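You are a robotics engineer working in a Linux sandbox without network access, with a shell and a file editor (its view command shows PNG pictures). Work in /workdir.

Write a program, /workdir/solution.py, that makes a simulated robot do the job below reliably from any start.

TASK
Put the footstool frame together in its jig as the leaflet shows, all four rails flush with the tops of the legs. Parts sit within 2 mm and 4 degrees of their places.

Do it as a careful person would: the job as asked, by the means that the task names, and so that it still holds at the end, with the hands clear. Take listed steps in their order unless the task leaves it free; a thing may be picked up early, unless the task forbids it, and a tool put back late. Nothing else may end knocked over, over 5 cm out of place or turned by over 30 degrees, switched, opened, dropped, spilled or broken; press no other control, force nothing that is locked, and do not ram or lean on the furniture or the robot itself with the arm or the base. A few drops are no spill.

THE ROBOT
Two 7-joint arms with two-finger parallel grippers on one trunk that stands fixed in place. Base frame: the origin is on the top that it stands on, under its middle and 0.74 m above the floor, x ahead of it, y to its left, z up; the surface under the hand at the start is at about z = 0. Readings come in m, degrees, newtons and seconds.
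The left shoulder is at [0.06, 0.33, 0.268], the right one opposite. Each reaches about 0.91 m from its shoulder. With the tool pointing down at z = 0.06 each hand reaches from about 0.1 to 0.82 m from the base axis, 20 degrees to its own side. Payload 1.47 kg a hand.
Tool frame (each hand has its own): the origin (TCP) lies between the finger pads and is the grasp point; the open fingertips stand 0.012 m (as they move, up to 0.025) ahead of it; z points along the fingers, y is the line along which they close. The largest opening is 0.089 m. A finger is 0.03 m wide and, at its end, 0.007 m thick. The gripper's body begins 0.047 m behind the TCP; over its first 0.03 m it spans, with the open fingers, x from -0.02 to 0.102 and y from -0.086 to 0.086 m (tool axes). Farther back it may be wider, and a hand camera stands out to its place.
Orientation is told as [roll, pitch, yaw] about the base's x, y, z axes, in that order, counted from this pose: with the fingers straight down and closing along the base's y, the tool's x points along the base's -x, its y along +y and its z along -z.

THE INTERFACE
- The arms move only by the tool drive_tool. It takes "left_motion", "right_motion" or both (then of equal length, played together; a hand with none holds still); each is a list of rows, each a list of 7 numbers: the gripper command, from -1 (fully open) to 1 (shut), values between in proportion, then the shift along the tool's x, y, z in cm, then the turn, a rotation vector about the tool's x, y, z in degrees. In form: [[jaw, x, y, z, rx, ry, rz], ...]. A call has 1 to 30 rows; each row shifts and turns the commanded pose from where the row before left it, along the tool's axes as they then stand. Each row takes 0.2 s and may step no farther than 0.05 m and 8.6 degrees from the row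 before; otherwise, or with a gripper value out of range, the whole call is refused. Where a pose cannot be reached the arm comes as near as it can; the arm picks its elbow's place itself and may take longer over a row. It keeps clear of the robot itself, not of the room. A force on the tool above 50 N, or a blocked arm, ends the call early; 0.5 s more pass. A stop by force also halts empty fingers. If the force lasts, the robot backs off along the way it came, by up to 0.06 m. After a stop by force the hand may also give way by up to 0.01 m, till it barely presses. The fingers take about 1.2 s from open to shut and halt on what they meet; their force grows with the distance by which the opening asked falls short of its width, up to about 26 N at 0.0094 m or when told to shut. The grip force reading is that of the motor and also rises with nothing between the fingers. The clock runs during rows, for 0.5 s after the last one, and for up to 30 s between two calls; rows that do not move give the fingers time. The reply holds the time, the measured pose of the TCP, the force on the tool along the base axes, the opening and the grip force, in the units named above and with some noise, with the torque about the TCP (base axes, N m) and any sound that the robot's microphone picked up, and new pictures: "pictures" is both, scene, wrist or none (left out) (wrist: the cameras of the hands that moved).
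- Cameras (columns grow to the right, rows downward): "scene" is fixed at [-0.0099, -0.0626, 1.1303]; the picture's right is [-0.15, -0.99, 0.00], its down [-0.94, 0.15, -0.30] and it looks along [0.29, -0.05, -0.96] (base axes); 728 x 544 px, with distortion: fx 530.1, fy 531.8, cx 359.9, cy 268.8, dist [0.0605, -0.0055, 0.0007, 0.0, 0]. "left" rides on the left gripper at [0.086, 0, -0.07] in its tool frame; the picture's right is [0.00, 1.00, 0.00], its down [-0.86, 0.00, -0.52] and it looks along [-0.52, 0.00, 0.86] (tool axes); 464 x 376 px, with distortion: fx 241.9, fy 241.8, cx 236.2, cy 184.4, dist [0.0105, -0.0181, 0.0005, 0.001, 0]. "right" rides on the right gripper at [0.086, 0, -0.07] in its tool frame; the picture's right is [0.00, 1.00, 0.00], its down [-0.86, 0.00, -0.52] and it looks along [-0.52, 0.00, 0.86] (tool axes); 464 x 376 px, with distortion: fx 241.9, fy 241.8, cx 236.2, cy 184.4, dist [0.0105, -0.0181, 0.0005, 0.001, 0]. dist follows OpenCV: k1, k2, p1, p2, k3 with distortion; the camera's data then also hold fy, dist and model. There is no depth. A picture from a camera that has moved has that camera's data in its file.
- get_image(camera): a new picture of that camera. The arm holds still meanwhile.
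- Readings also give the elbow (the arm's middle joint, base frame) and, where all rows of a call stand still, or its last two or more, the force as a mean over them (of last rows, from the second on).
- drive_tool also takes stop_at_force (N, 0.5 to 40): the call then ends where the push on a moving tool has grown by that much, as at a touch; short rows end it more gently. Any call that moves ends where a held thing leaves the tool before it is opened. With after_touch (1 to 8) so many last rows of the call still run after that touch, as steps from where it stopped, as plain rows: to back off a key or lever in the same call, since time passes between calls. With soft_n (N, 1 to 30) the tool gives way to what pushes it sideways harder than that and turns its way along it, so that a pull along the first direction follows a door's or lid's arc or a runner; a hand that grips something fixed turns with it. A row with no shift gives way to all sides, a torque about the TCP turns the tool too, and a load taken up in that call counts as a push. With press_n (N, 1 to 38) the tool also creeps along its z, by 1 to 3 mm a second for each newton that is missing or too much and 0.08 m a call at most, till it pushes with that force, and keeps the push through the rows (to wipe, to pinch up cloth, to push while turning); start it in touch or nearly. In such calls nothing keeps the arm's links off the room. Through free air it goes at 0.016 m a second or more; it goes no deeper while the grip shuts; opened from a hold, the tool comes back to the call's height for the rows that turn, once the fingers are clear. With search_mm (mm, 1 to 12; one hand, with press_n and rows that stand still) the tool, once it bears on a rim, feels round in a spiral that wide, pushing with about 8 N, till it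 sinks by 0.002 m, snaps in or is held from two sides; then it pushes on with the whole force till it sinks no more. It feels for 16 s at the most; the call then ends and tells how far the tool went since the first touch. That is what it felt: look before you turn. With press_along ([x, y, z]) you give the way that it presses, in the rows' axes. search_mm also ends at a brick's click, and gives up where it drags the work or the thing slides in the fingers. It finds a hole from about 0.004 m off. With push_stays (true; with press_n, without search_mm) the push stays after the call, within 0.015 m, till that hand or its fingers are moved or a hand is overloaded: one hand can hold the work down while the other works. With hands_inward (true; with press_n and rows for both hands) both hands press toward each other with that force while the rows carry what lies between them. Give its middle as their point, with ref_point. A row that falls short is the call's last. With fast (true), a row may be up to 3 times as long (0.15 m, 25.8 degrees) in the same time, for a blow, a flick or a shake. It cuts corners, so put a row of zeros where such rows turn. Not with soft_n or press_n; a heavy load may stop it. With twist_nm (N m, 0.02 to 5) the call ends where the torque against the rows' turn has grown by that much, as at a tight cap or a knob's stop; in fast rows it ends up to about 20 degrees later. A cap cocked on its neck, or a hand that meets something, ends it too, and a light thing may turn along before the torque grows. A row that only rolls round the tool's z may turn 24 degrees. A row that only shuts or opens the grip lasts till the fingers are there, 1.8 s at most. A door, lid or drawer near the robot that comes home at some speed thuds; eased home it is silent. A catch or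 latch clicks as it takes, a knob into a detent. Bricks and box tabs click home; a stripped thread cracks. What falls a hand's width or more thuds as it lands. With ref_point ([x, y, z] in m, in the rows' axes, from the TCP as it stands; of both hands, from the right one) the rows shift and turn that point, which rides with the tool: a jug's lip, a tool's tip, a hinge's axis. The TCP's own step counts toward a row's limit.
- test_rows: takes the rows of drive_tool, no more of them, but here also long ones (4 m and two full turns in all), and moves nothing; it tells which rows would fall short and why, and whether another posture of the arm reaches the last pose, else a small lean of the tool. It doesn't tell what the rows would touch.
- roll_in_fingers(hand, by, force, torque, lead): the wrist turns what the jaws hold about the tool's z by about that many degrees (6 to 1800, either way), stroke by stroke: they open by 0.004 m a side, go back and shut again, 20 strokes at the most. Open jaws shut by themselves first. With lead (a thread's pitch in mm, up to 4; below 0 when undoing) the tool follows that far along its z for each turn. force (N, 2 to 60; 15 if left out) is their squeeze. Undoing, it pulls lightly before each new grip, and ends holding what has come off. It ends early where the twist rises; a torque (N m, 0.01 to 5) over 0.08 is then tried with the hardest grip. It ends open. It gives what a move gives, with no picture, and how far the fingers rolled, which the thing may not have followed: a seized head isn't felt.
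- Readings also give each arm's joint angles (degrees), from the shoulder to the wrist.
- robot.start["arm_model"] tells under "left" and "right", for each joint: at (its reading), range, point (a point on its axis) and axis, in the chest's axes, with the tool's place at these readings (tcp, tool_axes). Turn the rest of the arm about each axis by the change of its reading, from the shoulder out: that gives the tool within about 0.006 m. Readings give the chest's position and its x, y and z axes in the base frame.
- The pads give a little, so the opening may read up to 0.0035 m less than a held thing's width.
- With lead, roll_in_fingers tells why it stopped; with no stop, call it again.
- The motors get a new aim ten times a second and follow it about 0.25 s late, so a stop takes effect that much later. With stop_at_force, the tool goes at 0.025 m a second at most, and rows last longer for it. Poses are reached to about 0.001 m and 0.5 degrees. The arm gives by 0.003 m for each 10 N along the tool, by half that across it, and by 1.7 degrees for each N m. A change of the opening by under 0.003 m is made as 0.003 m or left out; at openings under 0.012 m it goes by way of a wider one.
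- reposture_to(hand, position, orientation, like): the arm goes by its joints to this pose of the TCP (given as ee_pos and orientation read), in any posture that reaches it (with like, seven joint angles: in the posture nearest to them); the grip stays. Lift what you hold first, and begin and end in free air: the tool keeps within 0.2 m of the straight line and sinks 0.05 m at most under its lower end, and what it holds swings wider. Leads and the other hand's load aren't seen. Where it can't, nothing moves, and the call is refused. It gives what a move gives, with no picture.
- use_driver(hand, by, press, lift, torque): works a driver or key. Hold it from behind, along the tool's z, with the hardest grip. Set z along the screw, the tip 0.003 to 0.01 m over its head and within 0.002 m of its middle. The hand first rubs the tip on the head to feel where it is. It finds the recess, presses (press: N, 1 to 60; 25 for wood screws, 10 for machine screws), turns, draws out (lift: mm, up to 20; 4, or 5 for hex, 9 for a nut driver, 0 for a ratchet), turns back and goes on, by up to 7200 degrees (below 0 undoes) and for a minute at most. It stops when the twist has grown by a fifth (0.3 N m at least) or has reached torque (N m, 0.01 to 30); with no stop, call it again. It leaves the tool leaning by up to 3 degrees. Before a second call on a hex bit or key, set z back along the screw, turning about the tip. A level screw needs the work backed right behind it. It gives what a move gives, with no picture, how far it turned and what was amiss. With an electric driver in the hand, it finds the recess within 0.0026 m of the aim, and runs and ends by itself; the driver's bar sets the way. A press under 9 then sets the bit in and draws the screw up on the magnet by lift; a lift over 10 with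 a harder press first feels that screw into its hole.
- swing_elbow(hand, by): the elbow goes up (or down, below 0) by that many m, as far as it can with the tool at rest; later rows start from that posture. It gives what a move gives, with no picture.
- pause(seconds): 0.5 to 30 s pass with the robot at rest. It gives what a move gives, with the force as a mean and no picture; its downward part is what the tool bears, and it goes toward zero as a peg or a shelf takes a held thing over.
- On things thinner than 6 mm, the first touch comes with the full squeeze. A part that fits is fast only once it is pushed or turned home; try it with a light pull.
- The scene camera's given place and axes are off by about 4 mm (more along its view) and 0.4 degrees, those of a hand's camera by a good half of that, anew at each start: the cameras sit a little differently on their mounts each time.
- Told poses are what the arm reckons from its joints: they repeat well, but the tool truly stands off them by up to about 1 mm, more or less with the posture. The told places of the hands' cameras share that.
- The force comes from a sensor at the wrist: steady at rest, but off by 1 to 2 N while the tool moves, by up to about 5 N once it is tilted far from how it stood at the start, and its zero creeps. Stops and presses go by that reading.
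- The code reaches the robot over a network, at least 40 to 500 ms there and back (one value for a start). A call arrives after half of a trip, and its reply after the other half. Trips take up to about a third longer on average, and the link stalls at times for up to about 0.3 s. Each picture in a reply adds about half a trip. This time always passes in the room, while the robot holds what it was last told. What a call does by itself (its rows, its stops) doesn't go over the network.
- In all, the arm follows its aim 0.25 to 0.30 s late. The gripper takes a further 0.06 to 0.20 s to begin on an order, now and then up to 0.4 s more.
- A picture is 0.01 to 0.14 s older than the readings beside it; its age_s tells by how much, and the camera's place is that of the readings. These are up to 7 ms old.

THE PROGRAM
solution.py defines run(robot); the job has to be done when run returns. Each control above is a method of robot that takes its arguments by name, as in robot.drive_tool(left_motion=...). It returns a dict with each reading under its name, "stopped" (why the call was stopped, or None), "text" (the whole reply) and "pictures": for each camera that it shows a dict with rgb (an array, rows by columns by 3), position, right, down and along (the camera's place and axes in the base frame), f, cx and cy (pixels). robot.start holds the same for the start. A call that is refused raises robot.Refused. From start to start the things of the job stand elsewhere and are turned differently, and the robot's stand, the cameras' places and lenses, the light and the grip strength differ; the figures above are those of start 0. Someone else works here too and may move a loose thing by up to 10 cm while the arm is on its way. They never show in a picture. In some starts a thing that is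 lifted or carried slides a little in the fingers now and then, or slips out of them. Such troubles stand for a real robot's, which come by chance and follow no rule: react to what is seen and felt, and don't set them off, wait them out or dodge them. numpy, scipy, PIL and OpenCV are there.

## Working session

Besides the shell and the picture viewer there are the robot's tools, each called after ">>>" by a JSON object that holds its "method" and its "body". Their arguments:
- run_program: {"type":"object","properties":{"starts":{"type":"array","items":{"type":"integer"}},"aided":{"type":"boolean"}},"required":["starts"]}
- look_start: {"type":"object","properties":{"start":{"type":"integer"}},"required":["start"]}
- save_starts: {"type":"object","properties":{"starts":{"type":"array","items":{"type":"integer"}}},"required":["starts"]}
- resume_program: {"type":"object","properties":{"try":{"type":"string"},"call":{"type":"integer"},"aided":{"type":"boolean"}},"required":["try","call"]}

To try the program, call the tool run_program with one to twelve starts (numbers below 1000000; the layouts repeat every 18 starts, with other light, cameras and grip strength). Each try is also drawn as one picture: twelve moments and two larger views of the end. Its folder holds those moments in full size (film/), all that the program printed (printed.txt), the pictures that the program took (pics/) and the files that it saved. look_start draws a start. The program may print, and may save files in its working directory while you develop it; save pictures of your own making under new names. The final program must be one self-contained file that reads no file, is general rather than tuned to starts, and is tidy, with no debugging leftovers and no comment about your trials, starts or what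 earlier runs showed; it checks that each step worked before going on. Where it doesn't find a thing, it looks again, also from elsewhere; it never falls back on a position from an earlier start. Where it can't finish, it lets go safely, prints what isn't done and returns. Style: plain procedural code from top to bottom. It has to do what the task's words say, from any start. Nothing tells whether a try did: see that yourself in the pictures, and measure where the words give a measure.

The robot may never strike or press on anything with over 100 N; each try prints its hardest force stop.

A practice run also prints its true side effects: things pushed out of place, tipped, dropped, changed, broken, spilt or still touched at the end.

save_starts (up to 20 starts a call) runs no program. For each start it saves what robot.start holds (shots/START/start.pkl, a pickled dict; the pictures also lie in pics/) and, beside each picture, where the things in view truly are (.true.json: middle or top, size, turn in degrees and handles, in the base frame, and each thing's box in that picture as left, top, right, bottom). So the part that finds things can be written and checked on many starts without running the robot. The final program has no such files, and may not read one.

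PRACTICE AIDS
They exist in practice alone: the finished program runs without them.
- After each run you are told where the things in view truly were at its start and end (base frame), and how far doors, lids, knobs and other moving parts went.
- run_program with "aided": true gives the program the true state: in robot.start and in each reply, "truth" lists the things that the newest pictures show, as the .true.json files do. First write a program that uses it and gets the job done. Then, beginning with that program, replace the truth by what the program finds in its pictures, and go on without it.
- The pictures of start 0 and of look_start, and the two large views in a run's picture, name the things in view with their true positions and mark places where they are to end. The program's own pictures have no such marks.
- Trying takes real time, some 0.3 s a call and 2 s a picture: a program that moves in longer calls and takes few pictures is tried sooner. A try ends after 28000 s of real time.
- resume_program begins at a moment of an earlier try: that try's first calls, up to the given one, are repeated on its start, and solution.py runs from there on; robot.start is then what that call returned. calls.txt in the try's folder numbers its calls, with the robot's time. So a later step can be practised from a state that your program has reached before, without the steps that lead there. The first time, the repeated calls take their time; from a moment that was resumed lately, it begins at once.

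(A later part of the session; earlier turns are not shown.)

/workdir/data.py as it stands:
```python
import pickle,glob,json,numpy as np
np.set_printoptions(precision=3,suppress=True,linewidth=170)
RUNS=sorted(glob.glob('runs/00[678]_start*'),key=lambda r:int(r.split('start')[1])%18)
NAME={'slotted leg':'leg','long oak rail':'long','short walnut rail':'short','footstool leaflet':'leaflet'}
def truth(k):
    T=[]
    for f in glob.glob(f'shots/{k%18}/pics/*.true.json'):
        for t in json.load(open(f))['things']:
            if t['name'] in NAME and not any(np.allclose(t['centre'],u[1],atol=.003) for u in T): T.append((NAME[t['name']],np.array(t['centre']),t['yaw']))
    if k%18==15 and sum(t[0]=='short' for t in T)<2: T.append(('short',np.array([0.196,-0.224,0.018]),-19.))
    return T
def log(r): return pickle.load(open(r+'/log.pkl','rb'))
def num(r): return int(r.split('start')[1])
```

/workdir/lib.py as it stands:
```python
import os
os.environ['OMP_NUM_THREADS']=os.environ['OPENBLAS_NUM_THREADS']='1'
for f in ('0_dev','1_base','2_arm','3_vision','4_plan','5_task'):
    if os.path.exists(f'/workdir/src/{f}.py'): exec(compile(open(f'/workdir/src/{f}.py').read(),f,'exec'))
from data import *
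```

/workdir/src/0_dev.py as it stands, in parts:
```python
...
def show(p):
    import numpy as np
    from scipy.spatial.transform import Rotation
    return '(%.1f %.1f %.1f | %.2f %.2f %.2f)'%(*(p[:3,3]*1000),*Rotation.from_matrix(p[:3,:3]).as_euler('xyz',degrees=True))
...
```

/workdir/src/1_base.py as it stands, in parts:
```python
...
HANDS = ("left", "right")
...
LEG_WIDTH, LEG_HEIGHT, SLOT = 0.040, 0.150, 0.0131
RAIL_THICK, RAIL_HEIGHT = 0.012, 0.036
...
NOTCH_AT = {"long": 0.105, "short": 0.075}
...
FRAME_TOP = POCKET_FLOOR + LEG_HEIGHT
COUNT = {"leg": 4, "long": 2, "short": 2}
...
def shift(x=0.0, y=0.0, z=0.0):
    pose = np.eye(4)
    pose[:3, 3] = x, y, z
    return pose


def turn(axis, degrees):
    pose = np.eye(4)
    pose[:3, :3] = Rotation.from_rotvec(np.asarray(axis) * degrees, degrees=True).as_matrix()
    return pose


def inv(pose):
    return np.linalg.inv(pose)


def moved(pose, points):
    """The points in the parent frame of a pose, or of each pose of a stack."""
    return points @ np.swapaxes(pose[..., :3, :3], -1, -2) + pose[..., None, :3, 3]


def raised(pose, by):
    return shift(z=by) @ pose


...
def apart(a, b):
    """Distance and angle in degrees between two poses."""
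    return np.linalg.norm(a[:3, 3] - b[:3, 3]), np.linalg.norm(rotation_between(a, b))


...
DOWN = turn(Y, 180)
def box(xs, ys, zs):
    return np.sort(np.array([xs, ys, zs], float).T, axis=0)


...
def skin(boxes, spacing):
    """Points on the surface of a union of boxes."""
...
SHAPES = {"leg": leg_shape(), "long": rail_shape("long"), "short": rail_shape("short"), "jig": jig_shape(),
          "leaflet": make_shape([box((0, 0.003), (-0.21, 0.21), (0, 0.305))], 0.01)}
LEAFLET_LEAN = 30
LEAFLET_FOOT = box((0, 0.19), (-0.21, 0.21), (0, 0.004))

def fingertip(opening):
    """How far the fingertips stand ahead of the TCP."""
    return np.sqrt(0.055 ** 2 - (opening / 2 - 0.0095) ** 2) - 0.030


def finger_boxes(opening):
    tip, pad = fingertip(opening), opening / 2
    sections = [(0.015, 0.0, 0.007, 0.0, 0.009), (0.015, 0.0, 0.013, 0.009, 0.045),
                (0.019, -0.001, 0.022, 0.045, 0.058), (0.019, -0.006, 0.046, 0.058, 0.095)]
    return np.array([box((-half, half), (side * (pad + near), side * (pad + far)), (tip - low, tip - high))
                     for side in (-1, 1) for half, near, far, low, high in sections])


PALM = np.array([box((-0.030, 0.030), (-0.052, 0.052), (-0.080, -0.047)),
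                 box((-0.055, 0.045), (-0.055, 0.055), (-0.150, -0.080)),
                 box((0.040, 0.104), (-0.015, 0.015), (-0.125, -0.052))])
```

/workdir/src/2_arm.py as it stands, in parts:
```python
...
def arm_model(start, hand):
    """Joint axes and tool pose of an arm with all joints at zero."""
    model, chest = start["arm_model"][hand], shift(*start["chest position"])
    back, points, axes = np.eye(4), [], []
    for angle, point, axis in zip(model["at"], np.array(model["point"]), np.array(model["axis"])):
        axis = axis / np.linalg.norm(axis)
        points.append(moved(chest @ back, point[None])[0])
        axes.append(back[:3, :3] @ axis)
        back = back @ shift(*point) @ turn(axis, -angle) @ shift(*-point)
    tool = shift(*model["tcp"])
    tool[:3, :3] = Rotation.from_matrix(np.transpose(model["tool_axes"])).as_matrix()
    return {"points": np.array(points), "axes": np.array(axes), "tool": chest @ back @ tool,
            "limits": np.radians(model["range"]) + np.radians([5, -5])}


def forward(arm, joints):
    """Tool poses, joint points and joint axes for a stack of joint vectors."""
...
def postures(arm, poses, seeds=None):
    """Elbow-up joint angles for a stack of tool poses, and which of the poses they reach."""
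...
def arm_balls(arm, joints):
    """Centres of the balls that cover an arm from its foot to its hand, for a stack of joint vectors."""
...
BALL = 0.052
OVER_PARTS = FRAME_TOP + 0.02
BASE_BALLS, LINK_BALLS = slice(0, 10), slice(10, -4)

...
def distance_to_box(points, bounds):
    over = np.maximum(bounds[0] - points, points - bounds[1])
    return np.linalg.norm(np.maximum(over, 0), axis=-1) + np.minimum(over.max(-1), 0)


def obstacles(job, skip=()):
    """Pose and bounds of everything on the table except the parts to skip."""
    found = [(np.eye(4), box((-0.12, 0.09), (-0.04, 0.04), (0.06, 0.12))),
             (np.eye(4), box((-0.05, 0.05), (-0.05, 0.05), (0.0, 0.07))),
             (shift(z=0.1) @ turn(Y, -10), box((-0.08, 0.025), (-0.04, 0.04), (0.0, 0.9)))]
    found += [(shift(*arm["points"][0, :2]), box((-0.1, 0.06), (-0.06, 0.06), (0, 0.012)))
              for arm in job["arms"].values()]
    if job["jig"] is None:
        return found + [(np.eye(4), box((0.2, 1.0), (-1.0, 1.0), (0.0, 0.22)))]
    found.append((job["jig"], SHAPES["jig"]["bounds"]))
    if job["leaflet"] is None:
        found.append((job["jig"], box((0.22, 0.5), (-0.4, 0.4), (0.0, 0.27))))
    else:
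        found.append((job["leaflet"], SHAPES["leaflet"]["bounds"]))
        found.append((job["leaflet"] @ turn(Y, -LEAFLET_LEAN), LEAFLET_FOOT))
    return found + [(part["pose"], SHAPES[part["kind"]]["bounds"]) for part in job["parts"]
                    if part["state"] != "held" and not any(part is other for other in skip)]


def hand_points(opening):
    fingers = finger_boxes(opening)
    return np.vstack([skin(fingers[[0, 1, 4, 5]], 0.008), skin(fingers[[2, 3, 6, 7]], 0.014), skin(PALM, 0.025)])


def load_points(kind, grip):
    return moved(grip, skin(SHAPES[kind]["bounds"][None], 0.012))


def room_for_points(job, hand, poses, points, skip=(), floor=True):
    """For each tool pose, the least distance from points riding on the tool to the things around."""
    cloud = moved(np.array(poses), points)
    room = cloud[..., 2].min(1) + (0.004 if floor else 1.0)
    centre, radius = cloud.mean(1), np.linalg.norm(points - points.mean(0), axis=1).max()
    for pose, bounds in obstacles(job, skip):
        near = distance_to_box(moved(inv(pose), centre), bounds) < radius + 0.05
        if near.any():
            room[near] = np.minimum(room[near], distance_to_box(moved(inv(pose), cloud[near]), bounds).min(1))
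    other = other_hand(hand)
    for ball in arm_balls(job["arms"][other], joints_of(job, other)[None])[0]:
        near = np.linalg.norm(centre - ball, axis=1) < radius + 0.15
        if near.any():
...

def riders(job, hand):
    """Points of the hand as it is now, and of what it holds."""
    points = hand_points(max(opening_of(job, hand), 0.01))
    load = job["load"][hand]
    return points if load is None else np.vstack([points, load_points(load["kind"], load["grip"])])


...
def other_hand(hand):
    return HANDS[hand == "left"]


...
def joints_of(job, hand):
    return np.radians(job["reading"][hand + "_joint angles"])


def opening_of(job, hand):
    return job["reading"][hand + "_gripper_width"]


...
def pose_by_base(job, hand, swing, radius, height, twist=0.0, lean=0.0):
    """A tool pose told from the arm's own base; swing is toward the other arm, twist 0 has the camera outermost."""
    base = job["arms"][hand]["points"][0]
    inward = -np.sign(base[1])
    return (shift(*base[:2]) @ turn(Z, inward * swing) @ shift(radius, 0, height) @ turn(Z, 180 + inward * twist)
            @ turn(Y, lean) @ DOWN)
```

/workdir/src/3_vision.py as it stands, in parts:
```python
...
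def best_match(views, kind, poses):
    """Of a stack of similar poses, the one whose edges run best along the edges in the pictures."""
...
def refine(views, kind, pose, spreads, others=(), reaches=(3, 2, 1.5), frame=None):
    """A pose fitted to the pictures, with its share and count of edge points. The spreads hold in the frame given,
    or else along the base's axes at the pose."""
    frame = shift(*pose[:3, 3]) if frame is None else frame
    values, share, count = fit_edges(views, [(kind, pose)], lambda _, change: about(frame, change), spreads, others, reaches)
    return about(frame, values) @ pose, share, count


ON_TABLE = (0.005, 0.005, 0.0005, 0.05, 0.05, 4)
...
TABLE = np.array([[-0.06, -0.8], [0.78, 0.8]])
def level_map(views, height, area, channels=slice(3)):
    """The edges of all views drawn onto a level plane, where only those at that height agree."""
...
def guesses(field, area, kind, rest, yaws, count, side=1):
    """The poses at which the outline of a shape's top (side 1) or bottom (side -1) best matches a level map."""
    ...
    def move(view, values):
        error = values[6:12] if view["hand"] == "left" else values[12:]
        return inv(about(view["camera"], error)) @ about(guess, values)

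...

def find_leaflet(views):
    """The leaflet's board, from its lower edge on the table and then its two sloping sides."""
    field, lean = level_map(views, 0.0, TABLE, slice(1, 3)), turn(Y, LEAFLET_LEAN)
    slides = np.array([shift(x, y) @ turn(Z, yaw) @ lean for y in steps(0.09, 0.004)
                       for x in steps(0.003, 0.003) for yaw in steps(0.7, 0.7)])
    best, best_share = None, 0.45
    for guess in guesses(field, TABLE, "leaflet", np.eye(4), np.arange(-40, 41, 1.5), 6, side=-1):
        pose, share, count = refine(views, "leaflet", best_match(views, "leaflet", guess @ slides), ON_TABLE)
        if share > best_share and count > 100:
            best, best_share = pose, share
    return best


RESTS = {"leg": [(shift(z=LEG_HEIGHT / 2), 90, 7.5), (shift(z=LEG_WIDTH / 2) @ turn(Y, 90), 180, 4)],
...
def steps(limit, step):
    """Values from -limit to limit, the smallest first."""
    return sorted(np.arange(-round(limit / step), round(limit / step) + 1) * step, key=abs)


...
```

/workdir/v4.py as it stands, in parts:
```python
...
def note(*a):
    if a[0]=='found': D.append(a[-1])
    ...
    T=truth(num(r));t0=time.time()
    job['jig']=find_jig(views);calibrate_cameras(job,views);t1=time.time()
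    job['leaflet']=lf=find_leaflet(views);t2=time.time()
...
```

View /workdir/tmp/m.png

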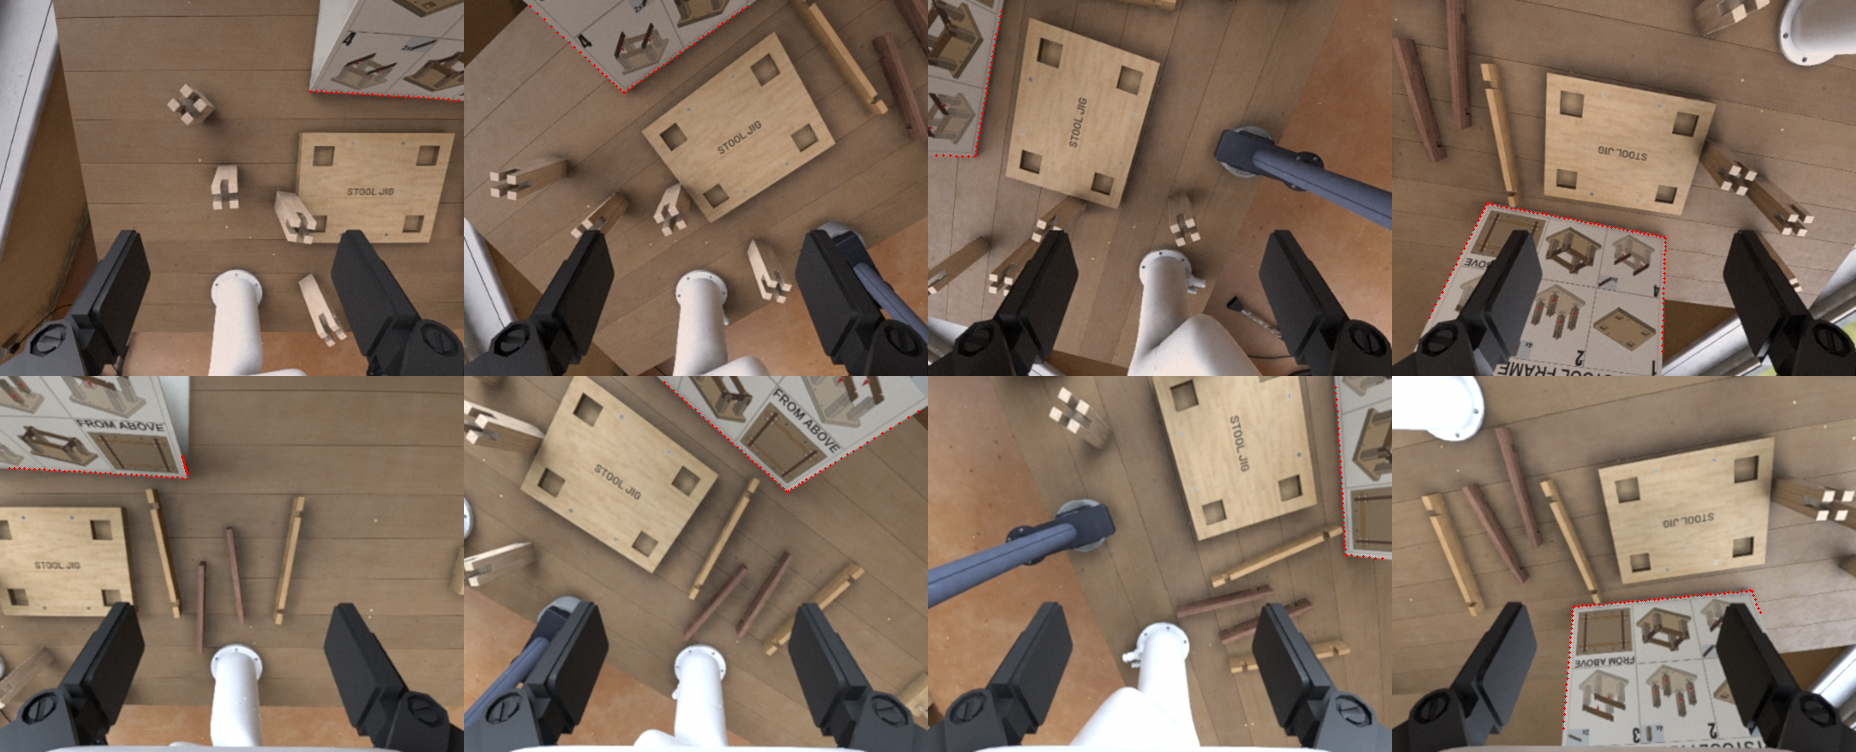

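```bash
cd /workdir && python - <<'E'
s=open('src/3_vision.py').read()
i=s.index('def find_leaflet(');j=s.index('RESTS = ')
s=s[:i]+'''def find_leaflet(views):
    """The leaflet's board, from its lower edge and then its two sloping sides."""
    field, rest = level_map(views, 0.005, TABLE, slice(1, 3)), shift(z=0.005) @ turn(Y, LEAFLET_LEAN)
    slides = np.array([shift(x, y) @ turn(Z, yaw) @ rest for y in steps(0.09, 0.004)
                       for x in steps(0.003, 0.003) for yaw in steps(0.7, 0.7)])
    fits = [refine(views, "leaflet", best_match(views, "leaflet", guess @ slides), ON_TABLE)
            for guess in guesses(field, TABLE, "leaflet", np.eye(4), np.arange(-40, 41, 1.5), 5, side=-1)]
    pose, share, count = max(fits, key=lambda fit: fit[1] ** 2 * fit[2], default=(None, 0, 0))
    note('leaflet', show(pose), round(share, 2), count)  # dev
    return pose if share > 0.6 and count > 150 else None


'''+s[j:]
open('src/3_vision.py','w').write(s)
s=open('src/1_base.py').read()
s=s.replace("LEAFLET_FOOT = box((0, 0.19), (-0.21, 0.21), (0, 0.004))","LEAFLET_FOOT = box((0, 0.19), (-0.21, 0.21), (-0.005, 0.0))")
open('src/1_base.py','w').write(s)
s=open('src/2_arm.py').read()
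i=s.index('def obstacles(');j=s.index('def riders(')
s=s[:i]+'''def obstacles(job, skip=()):
    """Pose and bounds of everything on the table except the parts to skip."""
    found = [(np.eye(4), box((-0.12, 0.09), (-0.04, 0.04), (0.06, 0.12))),
             (np.eye(4), box((-0.05, 0.05), (-0.05, 0.05), (0.0, 0.07))),
             (shift(z=0.1) @ turn(Y, -10), box((-0.08, 0.025), (-0.04, 0.04), (0.0, 0.9)))]
    found += [(shift(*arm["points"][0, :2]), box((-0.1, 0.06), (-0.06, 0.06), (0, 0.012)))
              for arm in job["arms"].values()]
    if job["jig"] is None:
        return found + [(np.eye(4), box((0.2, 1.0), (-1.0, 1.0), (0.0, 0.22)))]
    found.append((job["jig"], SHAPES["jig"]["bounds"]))
    if job["leaflet"] is None:
        found.append((job["jig"], box((0.22, 0.5), (-0.4, 0.4), (0.0, 0.27))))
    else:
        found.append((job["leaflet"], SHAPES["leaflet"]["bounds"]))
        found.append((job["leaflet"] @ turn(Y, -LEAFLET_LEAN), LEAFLET_FOOT))
    return found + [(part["pose"], SHAPES[part["kind"]]["bounds"]) for part in job["parts"]
                    if part["state"] != "held" and not any(part is other for other in skip)]


def hand_points(opening):
    fingers = finger_boxes(opening)
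    return np.vstack([skin(fingers[[0, 1, 4, 5]], 0.008), skin(fingers[[2, 3, 6, 7]], 0.014), skin(PALM, 0.025)])


def load_points(kind, grip):
    return moved(grip, skin(SHAPES[kind]["bounds"][None], 0.012))


def room_for_points(job, hand, poses, points, skip=()):
    """For each tool pose, the least distance from points riding on the tool to the things around."""
    other = other_hand(hand)
    arm, joints = job["arms"][other], joints_of(job, other)[None]
    bodies = [(shift(*ball), np.zeros((2, 3)), BALL) for ball in arm_balls(arm, joints)[0, :HAND_BALLS]]
    bodies += [(forward(arm, joints)[0][0], bounds, 0.003) for bounds in (*PALM, *finger_boxes(opening_of(job, other)))]
    bodies += [(pose, bounds, 0.0) for pose, bounds in obstacles(job, skip)]
    cloud = moved(np.array(poses), points)
    room = cloud[..., 2].min(1) + 0.004
    centre, radius = cloud.mean(1), np.linalg.norm(points - points.mean(0), axis=1).max()
    for pose, bounds, margin in bodies:
        near = distance_to_box(moved(inv(pose), centre), bounds) < radius + margin + 0.04
        if near.any():
            room[near] = np.minimum(room[near], distance_to_box(moved(inv(pose), cloud[near]), bounds).min(1) - margin)
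    return room


def room_for_arm(job, hand, joints, points):
    """For each joint vector, the least room around the links, and between the tool's points and the arm's base."""
    arm, other = job["arms"][hand], other_hand(hand)
    balls = arm_balls(arm, joints)
    links = balls[:, BASE_BALLS:HAND_BALLS]
    room = links[..., 2].min(1) - BALL
    for pose, bounds in obstacles(job):
        room = np.minimum(room, distance_to_box(moved(inv(pose), links), bounds).min(1) - BALL)
    others = arm_balls(job["arms"][other], joints_of(job, other)[None])[0]
    room = np.minimum(room, np.linalg.norm(links[:, :, None] - others, axis=3).min((1, 2)) - 2 * BALL - 0.01)
    cloud = moved(forward(arm, joints)[0], points[::3])
    own = np.linalg.norm(cloud[:, :, None] - balls[:, None, :BASE_BALLS], axis=3).min((1, 2)) - BALL
    return np.minimum(room, own)


'''+s[j:]
s=s.replace("BASE_BALLS, LINK_BALLS = slice(0, 10), slice(10, -4)","BASE_BALLS, HAND_BALLS = 10, -4")
open('src/2_arm.py','w').write(s)
E
cat > src/4_plan.py <<'E'


# ---------------------------------------------------------------- choosing moves

PARK = (-30, 0.27, 0.42)
SYMMETRY = {"leg": (0, 90, 180, 270), "long": (0, 180), "short": (0, 180)}
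BACK_OFF = 0.075


def seats(job, kind):
    """Where the parts of a kind belong."""
    across, along, level = NOTCH_AT["short"], NOTCH_AT["long"], FRAME_TOP - RAIL_HEIGHT / 2
    places = {"leg": [shift(x, y, FRAME_TOP - LEG_HEIGHT / 2) for x in (across, -across) for y in (-along, along)],
              "long": [shift(x, 0, level) @ turn(Z, 90) for x in (across, -across)],
              "short": [shift(0, y, level) for y in (-along, along)]}
    return [job["jig"] @ place for place in places[kind]]


def open_seats(job, kind):
    taken = [part["pose"] for part in job["parts"] if part["state"] == "seated" and part["kind"] == kind]
    return [seat for seat in seats(job, kind) if all(apart(seat, pose)[0] > 0.03 for pose in taken)]


def upright(pose):
    return pose[2, 2] > 0.95


def grasps(kind, pose, seating):
    """Ways to take a part as it rests: the tool's pose on it, the width gripped, and a cost. Those for seating come
    straight down on an upright part, with a rail's nearer end in the camera's sight."""
    found = []
    if kind == "leg" and abs(pose[2, 2]) > 0.7:
        frame, yaws, width, height, offsets = np.eye(4), SYMMETRY[kind], LEG_WIDTH, LEG_HEIGHT / 2 - 0.025, [0]
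        if pose[2, 2] < 0:
            frame = turn(X, 180)
    else:
        axis = np.abs(pose[2, :3]).argmax()
        up, along = np.eye(3)[axis] * np.sign(pose[2, axis]), Z if kind == "leg" else X
        frame, yaws = np.eye(4), (0, 180)
        frame[:3, :3] = np.column_stack([along, np.cross(up, along), up])
        length, width, tall = np.abs(np.diff(SHAPES[kind]["bounds"], axis=0)[0] @ frame[:3, :3])
        height = max(tall - 0.03, 0.003) + fingertip(width) - tall / 2
        if seating:
            offsets = [0.035, 0.05] if kind == "long" else [0.028]
        else:
            offsets = steps(length / 2 - 0.025, 0.02)
    for yaw, offset, pitch in itertools.product(yaws, offsets, [0] if seating else steps(45, 15)):
        tool = frame @ turn(Z, yaw) @ shift(-offset, 0, height) @ turn(Y, pitch) @ DOWN
        lowest = moved(pose @ tool, skin(finger_boxes(width)[:1], 1))[:, 2].min()
        tool = inv(pose) @ raised(pose @ tool, max(0, 0.003 - lowest))
        found.append((tool, width, abs(pitch) / 30 + 10 * abs(offset)))
    return found


def effort(job, hand, tools, opening, skip=()):
    """For each tool pose, how hard it is to come in, work there and lift away; infinite where it can't be done."""
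    tools, points = np.array(tools), hand_points(opening)
    cost = np.zeros(len(tools))
    above = np.array([raised(tool, OVER_PARTS) for tool in tools])
    for poses in (tools, tools @ shift(z=-0.03), tools @ shift(z=-BACK_OFF), above):
        left = np.nonzero(np.isfinite(cost))[0]
        if len(left):
            joints, reached = postures(job["arms"][hand], poses[left])
            room = room_for_points(job, hand, poses[left], points, skip)
            arm_room = room_for_arm(job, hand, joints, points)
            spare = np.degrees(np.abs(joints[..., None] - job["arms"][hand]["limits"]).min(2))
            spare = np.minimum(spare[:, :6].min(1), 170 - np.degrees(np.abs(joints[:, 6])))
            here = (0.012 / np.maximum(room, 1e-4) + 0.01 / np.maximum(arm_room, 1e-4) + 20 / np.maximum(spare, 0.1)
                    + np.degrees(np.abs(joints[:, 6])) / 200)
            cost[left] = np.maximum(cost[left], np.where(reached & (room > 0.002) & (arm_room > 0.004) & (spare > 2), here, np.inf))
    return cost


def with_hands_parked(job):
    return dict(job, reading={**job["reading"], **job["parked"]})


def ways_to_take(job, hand, part, seating):
    """The grasps that a hand can use on a loose part, each with its cost and the opening to come down with."""
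    found, ways = [], grasps(part["kind"], part["pose"], seating)
    tools, width = [part["pose"] @ way[0] for way in ways], ways[0][1]
    for spare, extra in ((0.02, 0.0), (0.011, 0.5), (0.006, 1.5)):
        costs = effort(job, hand, tools, width + spare, [part])
        found += [(cost + way[2] + extra, way[0], width + spare) for cost, way in zip(costs, ways) if np.isfinite(cost)]
    best = {id(grasp): (cost, grasp, opening) for cost, grasp, opening in sorted(found, key=lambda way: -way[0])}
    return sorted(best.values(), key=lambda way: way[0])


def best_seat(job, hand, kind, grasp):
    """The open seat, turned as suits the hand best with this grasp, and its cost."""
    places = [(seat @ turn(Z, yaw), rank) for rank, seat in enumerate(open_seats(job, kind)) for yaw in SYMMETRY[kind]]
    width = LEG_WIDTH if kind == "leg" else RAIL_THICK
    costs = effort(job, hand, [place @ grasp for place, _ in places], width + 0.015) + [0.3 * rank for _, rank in places]
    return places[costs.argmin()][0], costs.min()


def seating_moves(job, part):
    """Ways to take a loose part and seat it directly, best first."""
    moves = []
    for hand in HANDS if upright(part["pose"]) else ():
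        for cost, grasp, opening in ways_to_take(job, hand, part, seating=True):
            cost += best_seat(job, hand, part["kind"], grasp)[1]
            moves.append({"cost": cost, "hand": hand, "part": part, "grasp": grasp, "opening": opening})
    return sorted((move for move in moves if np.isfinite(move["cost"])), key=lambda move: move["cost"])
E
cat > p1.py <<'E'
exec(open('lib.py').read())
import sys,time
def load_job(k):
    job=pickle.load(open(f'tmp/job{k}.pkl','rb'));st=pickle.load(open(f'shots/{k}/start.pkl','rb'))
    job.update(arms={h:arm_model(st,h) for h in HANDS},reading=st,load={h:None for h in HANDS})
    job['parked']={h+'_joint angles':np.degrees(postures(job['arms'][h],[pose_by_base(job,h,*PARK)])[0][0]) for h in HANDS}
    return with_hands_parked(job)
if __name__=='__main__':
  for k in map(int,sys.argv[1:]):
    job=load_job(k);s=f'{k}:';t0=time.time()
    for kind in COUNT:
        for n in range(COUNT[kind]):
            loose=[p for p in job['parts'] if p['kind']==kind and p['state']=='loose']
            M=sorted((m for p in loose for m in seating_moves(job,p)[:1]),key=lambda m:m['cost'])
            if M:
                m=M[0];p=m['part'];seat,c=best_seat(job,m['hand'],kind,m['grasp']);s+=f" {m['hand'][0]}{m['cost']:.1f}/{(m['opening']*1000):.0f}"
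            else: p=loose[0];seat=open_seats(job,kind)[0];s+=f" NONE({kind} {p['pose'][0,3]:.2f},{p['pose'][1,3]:.2f} take L{len(ways_to_take(job,'left',p,True))},{len(ways_to_take(job,'left',p,False))} R{len(ways_to_take(job,'right',p,True))},{len(ways_to_take(job,'right',p,False))})"
            p['pose']=seat;p['state']='seated'
    print(s,'%.0fs'%(time.time()-t0),flush=True)
E
sed -i "s/job\['jig'\]=find_jig(views);calibrate_cameras(job,views)/find_jig(job,views)/" v4.py
python v4.py 0 1 2 3 4 5 6 7 8 > tmp/a.txt & python v4.py 9 10 11 12 13 14 15 16 17 > tmp/b.txt; wait; cat tmp/a.txt tmp/b.txt | cut -c1-130
python p1.py 0 1 2 3 4 5 6 7 8 > tmp/a.txt & python p1.py 9 10 11 12 13 14 15 16 17 > tmp/b.txt; wait; cat tmp/a.txt tmp/b.txt
```

```text
start108 lf 4 |leg 0.77 0.76 0.72 0.71 |long 0.89 0.88 |short 0.88 0.86 12s
6_start1 lf 3 |leg 0.79 0.79 0.76 0.76 |long 0.89 0.88 |short 0.87 0.79 15s
start110 lf 5 |leg 0.74 0.71 0.69 0.67 |long 0.85 0.81 |short 0.87 0.81 15s
start111 lf 3 |leg 0.85 0.82[leg175 z76 1] 0.81 0.80 |long 0.80 0.80 |short 0.81 0.77 15s
start112 lf 4 |leg 0.89 0.86 0.85 0.83 |long 0.89 0.82 |short 0.89 0.89 15s
start113 lf 3 |leg 0.88 0.85 0.84 0.84 |long 0.85 0.83 |short 0.86 0.80 12s
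start114 lf 3 |leg 0.86 0.84 0.83 0.82 |long 0.83 0.81 |short 0.87 0.85 16s
start115 lf 4 |leg 0.84 0.84 0.82 0.80 |long 0.84 0.83 |short 0.83 0.80 18s
start116 lf 3 |leg 0.80 0.77 0.76 0.74 |long 0.86 0.85 |short 0.87 0.80 16s
start117 lf 3 |leg 0.75 0.72 0.66[leg133 z75 1] 0.62 |long 0.82 0.79 |short 0.78 0.63 14s
start118 lf 3 |leg 0.89 0.85 0.85 0.84 |long 0.88 0.84 |short 0.82 0.80 15s
start119 lf 4 |leg 0.80 0.80 0.79 0.79 |long 0.86 0.84 |short 0.90 0.85 13s
start120 lf 4 |leg 0.85 0.84 0.82 0.73 |long 0.91 0.91 |short 0.85 0.85 16s
start121 lf 3 |leg 0.86 0.86 0.84 0.79 |long 0.92 0.90 |short 0.88 0.88 15s
start122 lf 4 |leg 0.82 0.80 0.79 0.77 |long 0.91 0.90 |short 0.89 0.83 12s
start123 lf 3 |leg 0.87 0.84 0.84 0.81 |long 0.91 0.90 |short 0.86 0.81 15s
start124 lf 2 |leg 0.88 0.87 0.84 0.84 |long 0.86 0.81 |short 0.79 0.76 17s
start125 lf 2 |leg 0.86 0.86 0.84 0.83 |long 0.88 0.87 |short 0.86 0.81 17s
0: r1.6/60 l2.5/60 NONE(leg 0.15,0.18 take L0,7 R0,9) NONE(leg 0.24,0.37 take L0,12 R0,4) r3.6/32 l4.4/23 r4.5/32 NONE(short 0.25,-0.41 take L0,0 R0,28) 11s
1: r2.4/60 r2.5/60 l2.6/60 NONE(leg 0.17,0.30 take L0,7 R0,0) r3.3/32 l5.2/23 r8.5/32 NONE(short 0.20,-0.46 take L0,0 R0,36) 10s
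2: r1.8/60 l1.6/60 l1.9/60 l4.9/60 r4.1/32 r8.5/32 r4.1/32 r4.7/32 9s
3: r1.7/60 r1.6/60 l2.1/60 NONE(leg 0.11,0.18 take L0,3 R0,4) r4.2/32 NONE(long 0.32,-0.32 take L0,0 R0,0) r4.5/32 r9.8/32 10s
4: r1.6/60 r1.7/60 l2.0/60 r2.6/60 l5.1/32 r6.9/32 l4.0/32 r5.0/32 12s
5: r2.0/60 l1.7/60 l2.0/60 l2.7/60 r8.0/18 NONE(long 0.20,-0.22 take L0,0 R0,1) r4.7/32 r7.0/32 10s
6: l1.7/60 r1.7/60 l2.3/60 NONE(leg 0.08,0.15 take L0,6 R0,6) l3.5/32 r3.8/32 r6.4/32 NONE(short 0.23,-0.25 take L0,33 R0,20) 8s
7: l2.0/60 r1.8/60 NONE(leg 0.12,0.17 take L0,8 R0,4) NONE(leg 0.24,0.36 take L0,10 R0,6) l3.5/32 l3.7/32 l4.0/32 r4.9/32 9s
8: r1.7/60 l2.0/60 r4.4/51 NONE(leg 0.15,0.21 take L0,5 R0,2) l3.4/32 r5.2/32 r4.8/32 NONE(short 0.17,-0.41 take L0,0 R0,8) 7s
9: l1.9/60 r2.2/60 r2.2/60 l3.1/60 r3.8/32 l3.8/32 r4.8/32 r5.2/32 14s
10: l2.3/60 r2.4/60 l2.3/60 l7.9/60 r3.3/32 NONE(long 0.28,-0.13 take L0,15 R0,9) r5.6/32 l6.6/32 10s
11: r1.8/60 r1.9/60 l2.4/60 r2.1/60 r5.0/32 r8.6/18 r4.8/32 r4.9/32 10s
12: l2.1/60 l2.4/60 l4.1/60 NONE(leg 0.21,0.45 take L0,11 R0,0) l3.9/32 r6.1/32 l4.2/32 NONE(short 0.12,-0.16 take L0,35 R0,22) 12s
13: l1.5/60 r1.7/60 l3.1/60 NONE(leg 0.20,0.28 take L0,7 R0,6) l3.6/32 l4.1/23 r4.1/32 r4.3/32 11s
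14: l1.8/60 r1.9/60 l1.9/60 NONE(leg 0.08,0.19 take L0,7 R0,0) l3.6/32 l7.2/23 r4.7/32 r4.6/32 8s
15: l2.2/60 l2.9/60 r3.0/60 l10.9/60 r3.3/32 r4.3/32 r3.9/32 NONE(short 0.20,-0.22 take L0,26 R0,20) 8s
16: l2.4/60 l3.0/60 NONE(leg 0.21,0.30 take L0,2 R0,2) NONE(leg 0.25,0.36 take L0,11 R0,0) l3.3/32 l4.4/32 l3.9/32 r3.9/32 6s
17: l1.7/60 r1.6/60 l4.2/60 NONE(leg 0.21,0.33 take L0,7 R0,0) l3.5/32 NONE(long 0.10,-0.10 take L0,2 R0,0) r4.5/32 NONE(short 0.16,-0.43 take L0,0 R0,9) 8s
```

```bash
cd /workdir && cat > p2.py <<'E'
exec(open('p1.py').read().split("if __name__")[0])
import sys
def why(k,xy,hand):
    job=load_job(k);p=min(job['parts'],key=lambda p:np.linalg.norm(p['pose'][:2,3]-xy))
    for q in job['parts']:
        if q is not p and list(COUNT).index(q['kind'])<list(COUNT).index(p['kind']): q['state']='held'
    print(k,p['kind'],show(p['pose']),hand,'r=%.3f'%np.linalg.norm(p['pose'][:2,3]-job['arms'][hand]['points'][0,:2]))
    for g,w,c in grasps(p['kind'],p['pose'],True):
        t=p['pose']@g;P=np.array([t,t@shift(z=-.03),t@shift(z=-BACK_OFF),raised(t,OVER_PARTS)]);pts=hand_points(w+0.006)
        J,ok=postures(job['arms'][hand],P)
        print('   ',ok.astype(int),'room',(room_for_points(job,hand,P,pts,[p])*1000).round(0),'arm',(room_for_arm(job,hand,J,pts)*1000).round(0),np.degrees(J[0]).round(0),np.degrees(J[:,3]).round(0))
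print(np.degrees(load_job(0)['arms']['left']['limits']).round().T)
why(0,(.15,.18),'left');why(0,(.24,.37),'left');why(0,(.25,-.41),'right');why(3,(.32,-.32),'right');why(5,(.2,-.22),'right');why(10,(.28,-.13),'right');why(12,(.12,-.16),'right');why(17,(.1,-.1),'right');why(6,(.08,.15),'right')
E
python p2.py
```

```text
[[-170. -111. -170.    2. -170.  -90. -170.]
 [ 170.  113.  170.  176.  170.  173.  170.]]
0 leg (152.8 176.3 74.9 | -0.00 0.02 24.80) left r=0.180
    [0 1 1 1] room [ 97. 117. 181. 287.] arm [68. 58. 58. 79.] [ 59. -64.  -0. 176.   0.  66. -96.] [176. 174. 167. 148.]
    [0 1 1 1] room [ 73.  82. 111. 287.] arm [ 77.  70.  70. 111.] [ 59. -64.   0. 176.   0.  66.  -6.] [176. 174. 167. 148.]
    [0 1 1 1] room [ 49.  70. 110. 287.] arm [68. 58. 58. 79.] [ 59. -64.   0. 176.   0.  65.  84.] [176. 174. 167. 148.]
    [0 0 0 0] room [ 73.  82. 111. 287.] arm [33. 24. 27. 67.] [ 59. -64.   0. 176.   0.  65. 170.] [176. 174. 167. 148.]
0 leg (236.5 367.5 74.8 | 0.01 -0.00 50.16) left r=0.181
    [0 1 1 1] room [ 48.  62.  72. 286.] arm [52. 40. 45. 82.] [ -12.  -64.   -0.  176.   -0.   65. -142.] [176. 174. 167. 148.]
    [0 1 1 1] room [ 48.  61.  72. 286.] arm [59. 53. 63. 84.] [-12. -64.   0. 176.  -0.  65. -52.] [176. 174. 167. 148.]
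    [0 1 1 1] room [ 48.  62.  72. 286.] arm [59. 53. 67. 92.] [-12. -64.   0. 176.  -0.  65.  38.] [176. 174. 167. 148.]
    [0 1 1 1] room [ 48.  61.  72. 286.] arm [64. 53. 57. 84.] [-12. -64.   0. 176.  -0.  65. 128.] [176. 174. 167. 148.]
0 short (248.4 -406.9 17.2 | -0.00 0.00 12.74) right r=0.204
    [0 0 0 1] room [  9.  39.  84. 190.] arm [103.  88.  64.  50.] [-27. -47.  -0. 176.  -0.  38. 140.] [176. 176. 176. 165.]
    [0 0 1 1] room [  9.  39.  84. 190.] arm [101. 106. 101. 115.] [-18. -21.  -0. 176.  -0.  24. -31.] [176. 176. 173. 160.]
3 long (318.5 -317.6 17.3 | -0.00 0.00 176.25) right r=0.259
    [1 1 1 1] room [ -3.  11.  55. 190.] arm [ 93. 123. 168. 182.] [  2.  -7.  -0. 165.   0.  22.   6.] [165. 164. 162. 151.]
    [1 1 1 1] room [ -2.  11.  55. 190.] arm [ 93. 123. 168. 181.] [  2.  -4.  -0. 162.   0.  22.   5.] [162. 161. 159. 149.]
    [0 0 0 0] room [ -7.  10.  54. 190.] arm [84. 76. 68. 70.] [   4.  -22.   -0.  176.   -0.   24. -170.] [176. 176. 174. 160.]
    [0 0 0 0] room [ -8.  10.  54. 190.] arm [90. 78. 55. 55.] [   4.  -28.   -0.  176.    0.   26. -170.] [176. 176. 176. 162.]
5 long (201.8 -215.9 17.4 | 0.00 0.00 88.85) right r=0.182
    [0 0 0 1] room [-11.  10.  55. 190.] arm [ 5. 64. 60. 43.] [  29. -111.    0.  176.   -0.   92.  120.] [176. 176. 176. 167.]
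    [0 0 0 1] room [-11.  10.  55. 190.] arm [-0. 39. 54. 37.] [  24. -111.    0.  176.   -0.   94.  116.] [176. 176. 176. 167.]
    [0 0 0 1] room [-11.  10.  55. 190.] arm [115. 103.  82.  94.] [ 46. -29.  -0. 176.   0.  27. -43.] [176. 176. 176. 162.]
    [0 0 1 1] room [-11.  10.  55. 190.] arm [112. 104.  89. 105.] [ 49. -24.  -0. 176.   0.  25. -40.] [176. 176. 175. 161.]
10 long (281.2 -130.0 16.7 | -0.01 -0.00 -0.85) right r=0.298
    [1 1 1 1] room [  8.  17.  57. 190.] arm [ 93. 123. 151. 146.] [  47.  -10.    0.  169.   -0.   22. -132.] [169. 168. 165. 154.]
    [1 1 1 1] room [  7.  17.  56. 190.] arm [ 93. 123. 141. 139.] [  50.  -12.    0.  170.   -0.   22. -130.] [170. 170. 167. 155.]
    [1 1 1 1] room [  9.  18.  57. 190.] arm [ 93. 123. 168. 198.] [ 38.  -2.   0. 159.  -0.  23.  39.] [159. 158. 156. 146.]
    [1 1 1 1] room [  9.  18.  57. 190.] arm [ 92. 123. 168. 198.] [ 36.   0.   0. 156.  -0.  23.  37.] [156. 156. 154. 144.]
12 short (117.3 -160.8 18.0 | -0.00 0.00 13.12) right r=0.179
    [0 0 0 1] room [10. 40. 72. 94.] arm [61. 74. 64. 48.] [  80.  -87.   -0.  176.    0.   70. -114.] [176. 176. 176. 166.]
    [0 0 0 1] room [ 10.  40.  60. 191.] arm [106. 100.  78.  84.] [ 64. -36.  -0. 176.   0.  31.  51.] [176. 176. 176. 163.]
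17 long (104.3 -104.9 17.5 | 0.00 0.00 96.43) right r=0.230
    [0 0 0 1] room [ 9. 39. 63. 75.] arm [77. 82. 56. 48.] [ 76. -34.  -0. 176.   0.  30. 159.] [176. 176. 176. 163.]
    [0 0 0 1] room [ 9. 39. 76. 87.] arm [90. 75. 51. 36.] [ 74. -46.  -0. 176.   0.  38. 158.] [176. 176. 176. 165.]
    [1 1 1 1] room [-14.  -8.  13.  46.] arm [16. 44. 53. 71.] [ 81. -13.  -0. 171.   0.  22. -15.] [171. 170. 167. 155.]
    [1 1 1 1] room [-15. -11.   1.  41.] arm [11. 40. 48. 60.] [ 82. -10.  -0. 168.   0.  22. -14.] [168. 167. 165. 153.]
6 leg (84.5 149.0 74.7 | -0.00 0.00 39.86) right r=0.480
    [1 1 1 1] room [-9. -8. -7. 37.] arm [ 7. 12. 23. 12.] [  87.    9.   -0.  123.    0.   47. -133.] [123. 121. 118. 104.]
    [1 1 1 1] room [-9. -8. -7. 37.] arm [ 7. 12. 23. 12.] [ 87.   9.   0. 123.   0.  47. 137.] [123. 121. 118. 104.]
    [1 1 1 1] room [-1. -1. -0. 37.] arm [ 7. 12. 23. 12.] [ 87.   9.   0. 123.   0.  47.  47.] [123. 121. 118. 104.]
    [1 1 1 1] room [-1. -1. -0. 12.] arm [ 7. 12. 23. 12.] [ 87.   9.  -0. 123.   0.  47. -43.] [123. 121. 118. 104.]
```

```bash
cd /workdir && sed -i 's/np.radians(\[5, -5\])/np.radians([2, -2])/' src/2_arm.py && python - <<'E'
s=open('src/4_plan.py').read()
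i=s.index('def grasps(');j=s.index('def effort(')
s=s[:i]+'''def grasps(kind, pose, seating):
    """Ways to take a part as it rests: the tool's pose on it, the width gripped, and a cost. Those for seating are
    deep, nearly straight down, and keep a rail's nearer end in the camera's sight."""
    axis, frame = np.abs(pose[2, :3]).argmax(), np.eye(4)
    standing_leg = kind == "leg" and axis == 2
    up, along = np.eye(3)[axis] * np.sign(pose[2, axis]), Z if kind == "leg" and axis != 2 else X
    frame[:3, :3] = np.column_stack([along, np.cross(up, along), up])
    length, width, tall = np.abs(np.diff(SHAPES[kind]["bounds"], axis=0)[0] @ frame[:3, :3])
    if standing_leg:
        yaws, offsets, depths = SYMMETRY[kind], [0], [0.049]
    elif seating:
        yaws, offsets, depths = (0, 180), [0.04, 0.055] if kind == "long" else [0.028], [0.03]
    else:
        yaws, offsets, depths = (0, 180), np.linspace(-1, 1, 7) * (length / 2 - 0.02), [0.03, 0.0085][:1 + (axis == 2)]
    fingers = finger_boxes(width)
    tips, body = skin(fingers[:1], 1), skin(np.vstack([PALM, fingers[[3, 7]]]), 0.01)
    found = []
    for yaw, offset, depth, pitch in itertools.product(yaws, offsets, depths, steps(15 if seating else 45, 15)):
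        tool = frame @ turn(Z, yaw) @ shift(-offset, 0, tall / 2) @ turn(Y, pitch) @ DOWN
        reach = tall / 2 - (moved(inv(frame) @ tool, tips)[:, 2]).min()
        tool = shift(*up * (reach - min(depth, tall - 0.003))) @ tool
        if distance_to_box(moved(tool, body), SHAPES[kind]["bounds"]).min() > 0.004:
            found.append((tool, width, abs(pitch) / 15 + 20 * abs(offset) + 3 * (depth < 0.01)))
    return found


'''+s[j:]
s=s.replace("(spare > 2)","(spare > 0.5)").replace("20 / np.maximum(spare, 0.1)","20 / (spare + 3)")
s+='''

def free_spots(job, part):
    """Upright poses on the table for a part, well clear of everything else."""
    shape = SHAPES[part["kind"]]
    spots = np.array([shift(x, job["jig"][1, 3] + y, shape["bounds"][1, 2]) @ turn(Z, yaw) for yaw in range(0, 360, 45)
                      for x in np.arange(0.13, 0.54, 0.05) for y in steps(0.5, 0.05)])
    cloud = moved(spots, skin(shape["bounds"][None], 0.03))
    room = np.min([distance_to_box(moved(inv(pose), cloud), bounds).min(1) for pose, bounds in obstacles(job, [part])], axis=0)
    return spots[(room > 0.04) & (cloud[..., 0].max(1) < 0.62) & (cloud[..., 0].min(1) > 0.05)]


def best_spot(job, hand, part, grasp, opening):
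    """Where a hand can stand a part so that it can be seated from there, and the cost; None if nowhere."""
    spots = free_spots(job, part)
    spots = spots[(spots @ grasp)[:, 2, 2] < -0.3]
    if len(spots) == 0:
        return None, np.inf
    costs = effort(job, hand, spots @ grasp, opening, [part]) + np.linalg.norm(spots[:, :2, 3] - part["pose"][:2, 3], axis=1)
    for index in np.argsort(costs)[:12]:
        there = dict(part, pose=spots[index], state="loose")
        if np.isfinite(costs[index]) and seating_moves(dict(job, parts=[there if one is part else one for one in job["parts"]]), there):
            return spots[index], costs[index]
    return None, np.inf


def standing_moves(job, part):
    """Ways to take a loose part by any grasp and stand it where it can be taken for seating."""
    ways = sorted(((way, hand) for hand in HANDS for way in ways_to_take(job, hand, part, seating=False)),
                  key=lambda entry: entry[0][0])
    for (cost, grasp, opening), hand in [entry for entry in ways if entry[0][1][2, 2] < -0.3][:12]:
        spot, more = best_spot(job, hand, part, grasp, opening)
        if spot is not None:
            yield {"cost": cost + more, "hand": hand, "part": part, "grasp": grasp, "opening": opening, "spot": spot}


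def with_hand_at(job, hand, joints, opening):
    return dict(job, reading={**job["reading"], hand + "_joint angles": np.degrees(joints), hand + "_gripper_width": opening})


def best_meeting(job, giver, part, grasp, width):
    """A pose in the air at which the other hand can take a part over with a grasp for seating, and that grasp."""
    taker, kind = other_hand(giver), part["kind"]
    ways = [way for way in grasps(kind, np.eye(4), seating=True) if abs(way[0][2, 2]) > 0.99]
    lengthwise = turn(Y, 90) if kind == "leg" else np.eye(4)
    poses = np.array([shift(0.36, y, 0.36) @ turn(Z, yaw) @ turn(Y, tilt) @ turn(X, roll) @ lengthwise
                      for y in (0, -0.1, 0.1) for yaw in range(0, 360, 30) for tilt in ((-45, 45) if kind == "leg" else (0,))
                      for roll in range(0, 360, 90 if kind == "leg" else 15)])
    giving = effort(job, giver, poses @ grasp, width + 0.03, [part], lift=0.0)
    poses, giving = poses[np.isfinite(giving)], giving[np.isfinite(giving)]
    options = [(cost + more + way[2], pose, way) for way in ways if len(poses)
               for pose, cost, more in zip(poses, giving, effort(job, taker, poses @ way[0], way[1] + 0.03, [part], lift=0.0))]
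    for cost, pose, (second, second_width, _) in sorted(options, key=lambda option: option[0])[:25]:
        joints = postures(job["arms"][giver], [pose @ grasp])[0][0]
        there = with_hand_at(job, giver, joints, width + 0.02)
        if np.isfinite(cost + effort(there, taker, [pose @ second], second_width + 0.025, [part], lift=0.0)[0]):
            return pose, second, cost
    return None, None, np.inf


def passing_moves(job, part):
    """Ways to take a loose part and turn it upright by passing it to the other hand."""
    ways = sorted(((way, hand) for hand in HANDS for way in ways_to_take(job, hand, part, seating=False)),
                  key=lambda entry: entry[0][0] - 40 * min(np.linalg.norm(entry[0][1][:3, 3]), 0.06))
    for (cost, grasp, opening), hand in ways[:12]:
        pose, second, more = best_meeting(job, hand, part, grasp, gripped_width(part["kind"], grasp))
        if pose is not None:
            yield {"cost": cost + more, "hand": hand, "part": part, "grasp": grasp, "opening": opening, "pass": True}


def gripped_width(kind, grasp):
    return np.abs(np.diff(SHAPES[kind]["bounds"], axis=0)[0]) @ np.abs(grasp[:3, 1]).round()


def possible_moves(job, kind):
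    """Moves toward seating one more part of a kind: directly, else by way of a better place or grasp, else by
    first taking away a neighbour."""
    job = with_hands_parked(job)
    loose = [part for part in job["parts"] if part["state"] == "loose"]
    wanted = [part for part in loose if part["kind"] == kind]
    yield from sorted((move for part in wanted for move in seating_moves(job, part)[:3]), key=lambda move: move["cost"])
    for moves in (standing_moves, passing_moves):
        for part in wanted:
            yield from moves(job, part)
    for part in sorted(loose, key=lambda one: min(apart(one["pose"], other["pose"])[0] for other in wanted))[len(wanted):][:2]:
        yield from standing_moves(job, part)
'''
s=s.replace("def effort(job, hand, tools, opening, skip=()):","def effort(job, hand, tools, opening, skip=(), lift=OVER_PARTS):").replace("above = np.array([raised(tool, OVER_PARTS) for tool in tools])","above = raised(tools, lift)")
open('src/4_plan.py','w').write(s)
E
cat > p1.py <<'E'
exec(open('lib.py').read())
import sys,time
def load_job(k):
    job=pickle.load(open(f'tmp/job{k}.pkl','rb'));st=pickle.load(open(f'shots/{k}/start.pkl','rb'))
    job.update(arms={h:arm_model(st,h) for h in HANDS},reading=st,load={h:None for h in HANDS})
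    job['parked']={h+'_joint angles':np.degrees(postures(job['arms'][h],[pose_by_base(job,h,*PARK)])[0][0]) for h in HANDS}
    return with_hands_parked(job)
if __name__=='__main__':
  for k in map(int,sys.argv[1:]):
    job=load_job(k);s=f'{k}:';t0=time.time()
    for kind in COUNT:
        while open_seats(job,kind):
            m=next(possible_moves(job,kind),None)
            if m is None:
                p=[p for p in job['parts'] if p['kind']==kind and p['state']=='loose'][0];s+=f" NONE({kind} {p['pose'][0,3]:.2f},{p['pose'][1,3]:.2f})";p['pose']=open_seats(job,kind)[0];p['state']='seated';continue
            p=m['part'];g=m['grasp'];t=p['pose']@g
            s+=f" {m['hand'][0]}{m['cost']:.0f}/{(m['opening']*1000):.0f}"+(f"p{np.degrees(np.arccos(-t[2,2])):.0f}" if t[2,2]>-0.99 else '')
            if 'spot' in m: s+=f"->({m['spot'][0,3]:.2f},{m['spot'][1,3]:.2f},tip{moved(t,skin(finger_boxes(.012)[:1],1))[:,2].min()*1000:.0f})";p['pose']=m['spot']
            elif 'pass' in m:
                P,g2,c=best_meeting(job,m['hand'],p,g,gripped_width(kind,g));s+='PASS'+show(P)+show(g)+show(g2);p['pose']=open_seats(job,kind)[0];p['state']='seated'
            else: p['pose']=best_seat(job,m['hand'],kind,g)[0];p['state']='seated'
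    print(s,'%.0fs'%(time.time()-t0),flush=True)
E
python p1.py 0 1 2 3 4 5 6 7 8 > tmp/a.txt & python p1.py 9 10 11 12 13 14 15 16 17 > tmp/b.txt; wait; cat tmp/a.txt tmp/b.txt
```

```text
0: r2/60 l2/60 l3/60p15 l4/60p15 r4/32 l5/23 r4/32 r6/32p15 17s
1: r2/60 r2/60 l2/60 l7/60p15 r4/32 l6/23 r6/32p15 r7/32p15 16s
2: r2/60 r2/60 l2/60 r4/60p15 r4/32 r7/32 r4/32 r4/32 28s
3: r2/60 r2/60 l2/60 l4/60p15 r4/32 r11/23p30->(0.28,-0.60,tip27) r4/32 r5/32 r6/32p15 23s
4: r2/60 r2/60 l2/60 r2/60 r5/32p15 l5/32 l4/32 r5/32 23s
5: r2/60 l2/60 l2/60 l3/60 r7/32p15 l12/32->(0.48,0.20,tip27) l3/32 r5/32 r5/32 37s
6: l2/60 r2/60 l2/60 r4/60p15 r4/32 r4/32 r5/32 l5/32p15 21s
7: l2/60 r2/60 l3/60p15 l4/60p15 l4/32 l4/32 l4/32 r5/32 20s
8: r2/60 l2/60 r4/51 l4/60p15 l4/32 r5/32 r5/32 r7/32p30->(0.33,-0.55,tip5) r4/32 23s
9: l2/60 r2/60 l2/60 r2/60 r4/32 l4/32 r5/32 r5/32 25s
10: l2/60 l2/60 r3/60 l3/60p15 r4/32 l7/23 r5/32 l5/32p15 20s
11: r2/60 l2/60 l2/60 r2/60 r5/32 r9/18 r5/32 r5/32 34s
12: l2/60 l2/60 l3/60 l4/60p15 l4/32 r5/32p15 l4/32 l5/32p15 22s
13: l1/60 r2/60 l2/60 r3/60p15 l4/32 l4/23 r4/32 r4/32 18s
14: l2/60 r2/60 l2/60 l5/60p15 r4/32 l6/23p15 r5/32 r4/32 20s
15: l2/60 l2/60 r3/60 l4/60p15 r4/32 r5/32 r4/32 l6/32p15 22s
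16: l2/60 l2/60 l4/60p15 r4/60p15 l4/32 l5/32 l4/32 r4/32 17s
17: l2/60 r2/60 l3/60 l4/60p15 l4/32 r10/32p15 r5/32 r7/56p30PASS(360.0 0.0 360.0 | -60.00 -0.00 -60.00)(-58.0 -25.6 0.0 | 90.00 0.00 150.00)(28.0 -0.0 12.9 | 180.00 0.00 -0.00) 24s4_plan:67: RuntimeWarning: divide by zero encountered in divide
4_plan:67: RuntimeWarning: divide by zero encountered in divide
```

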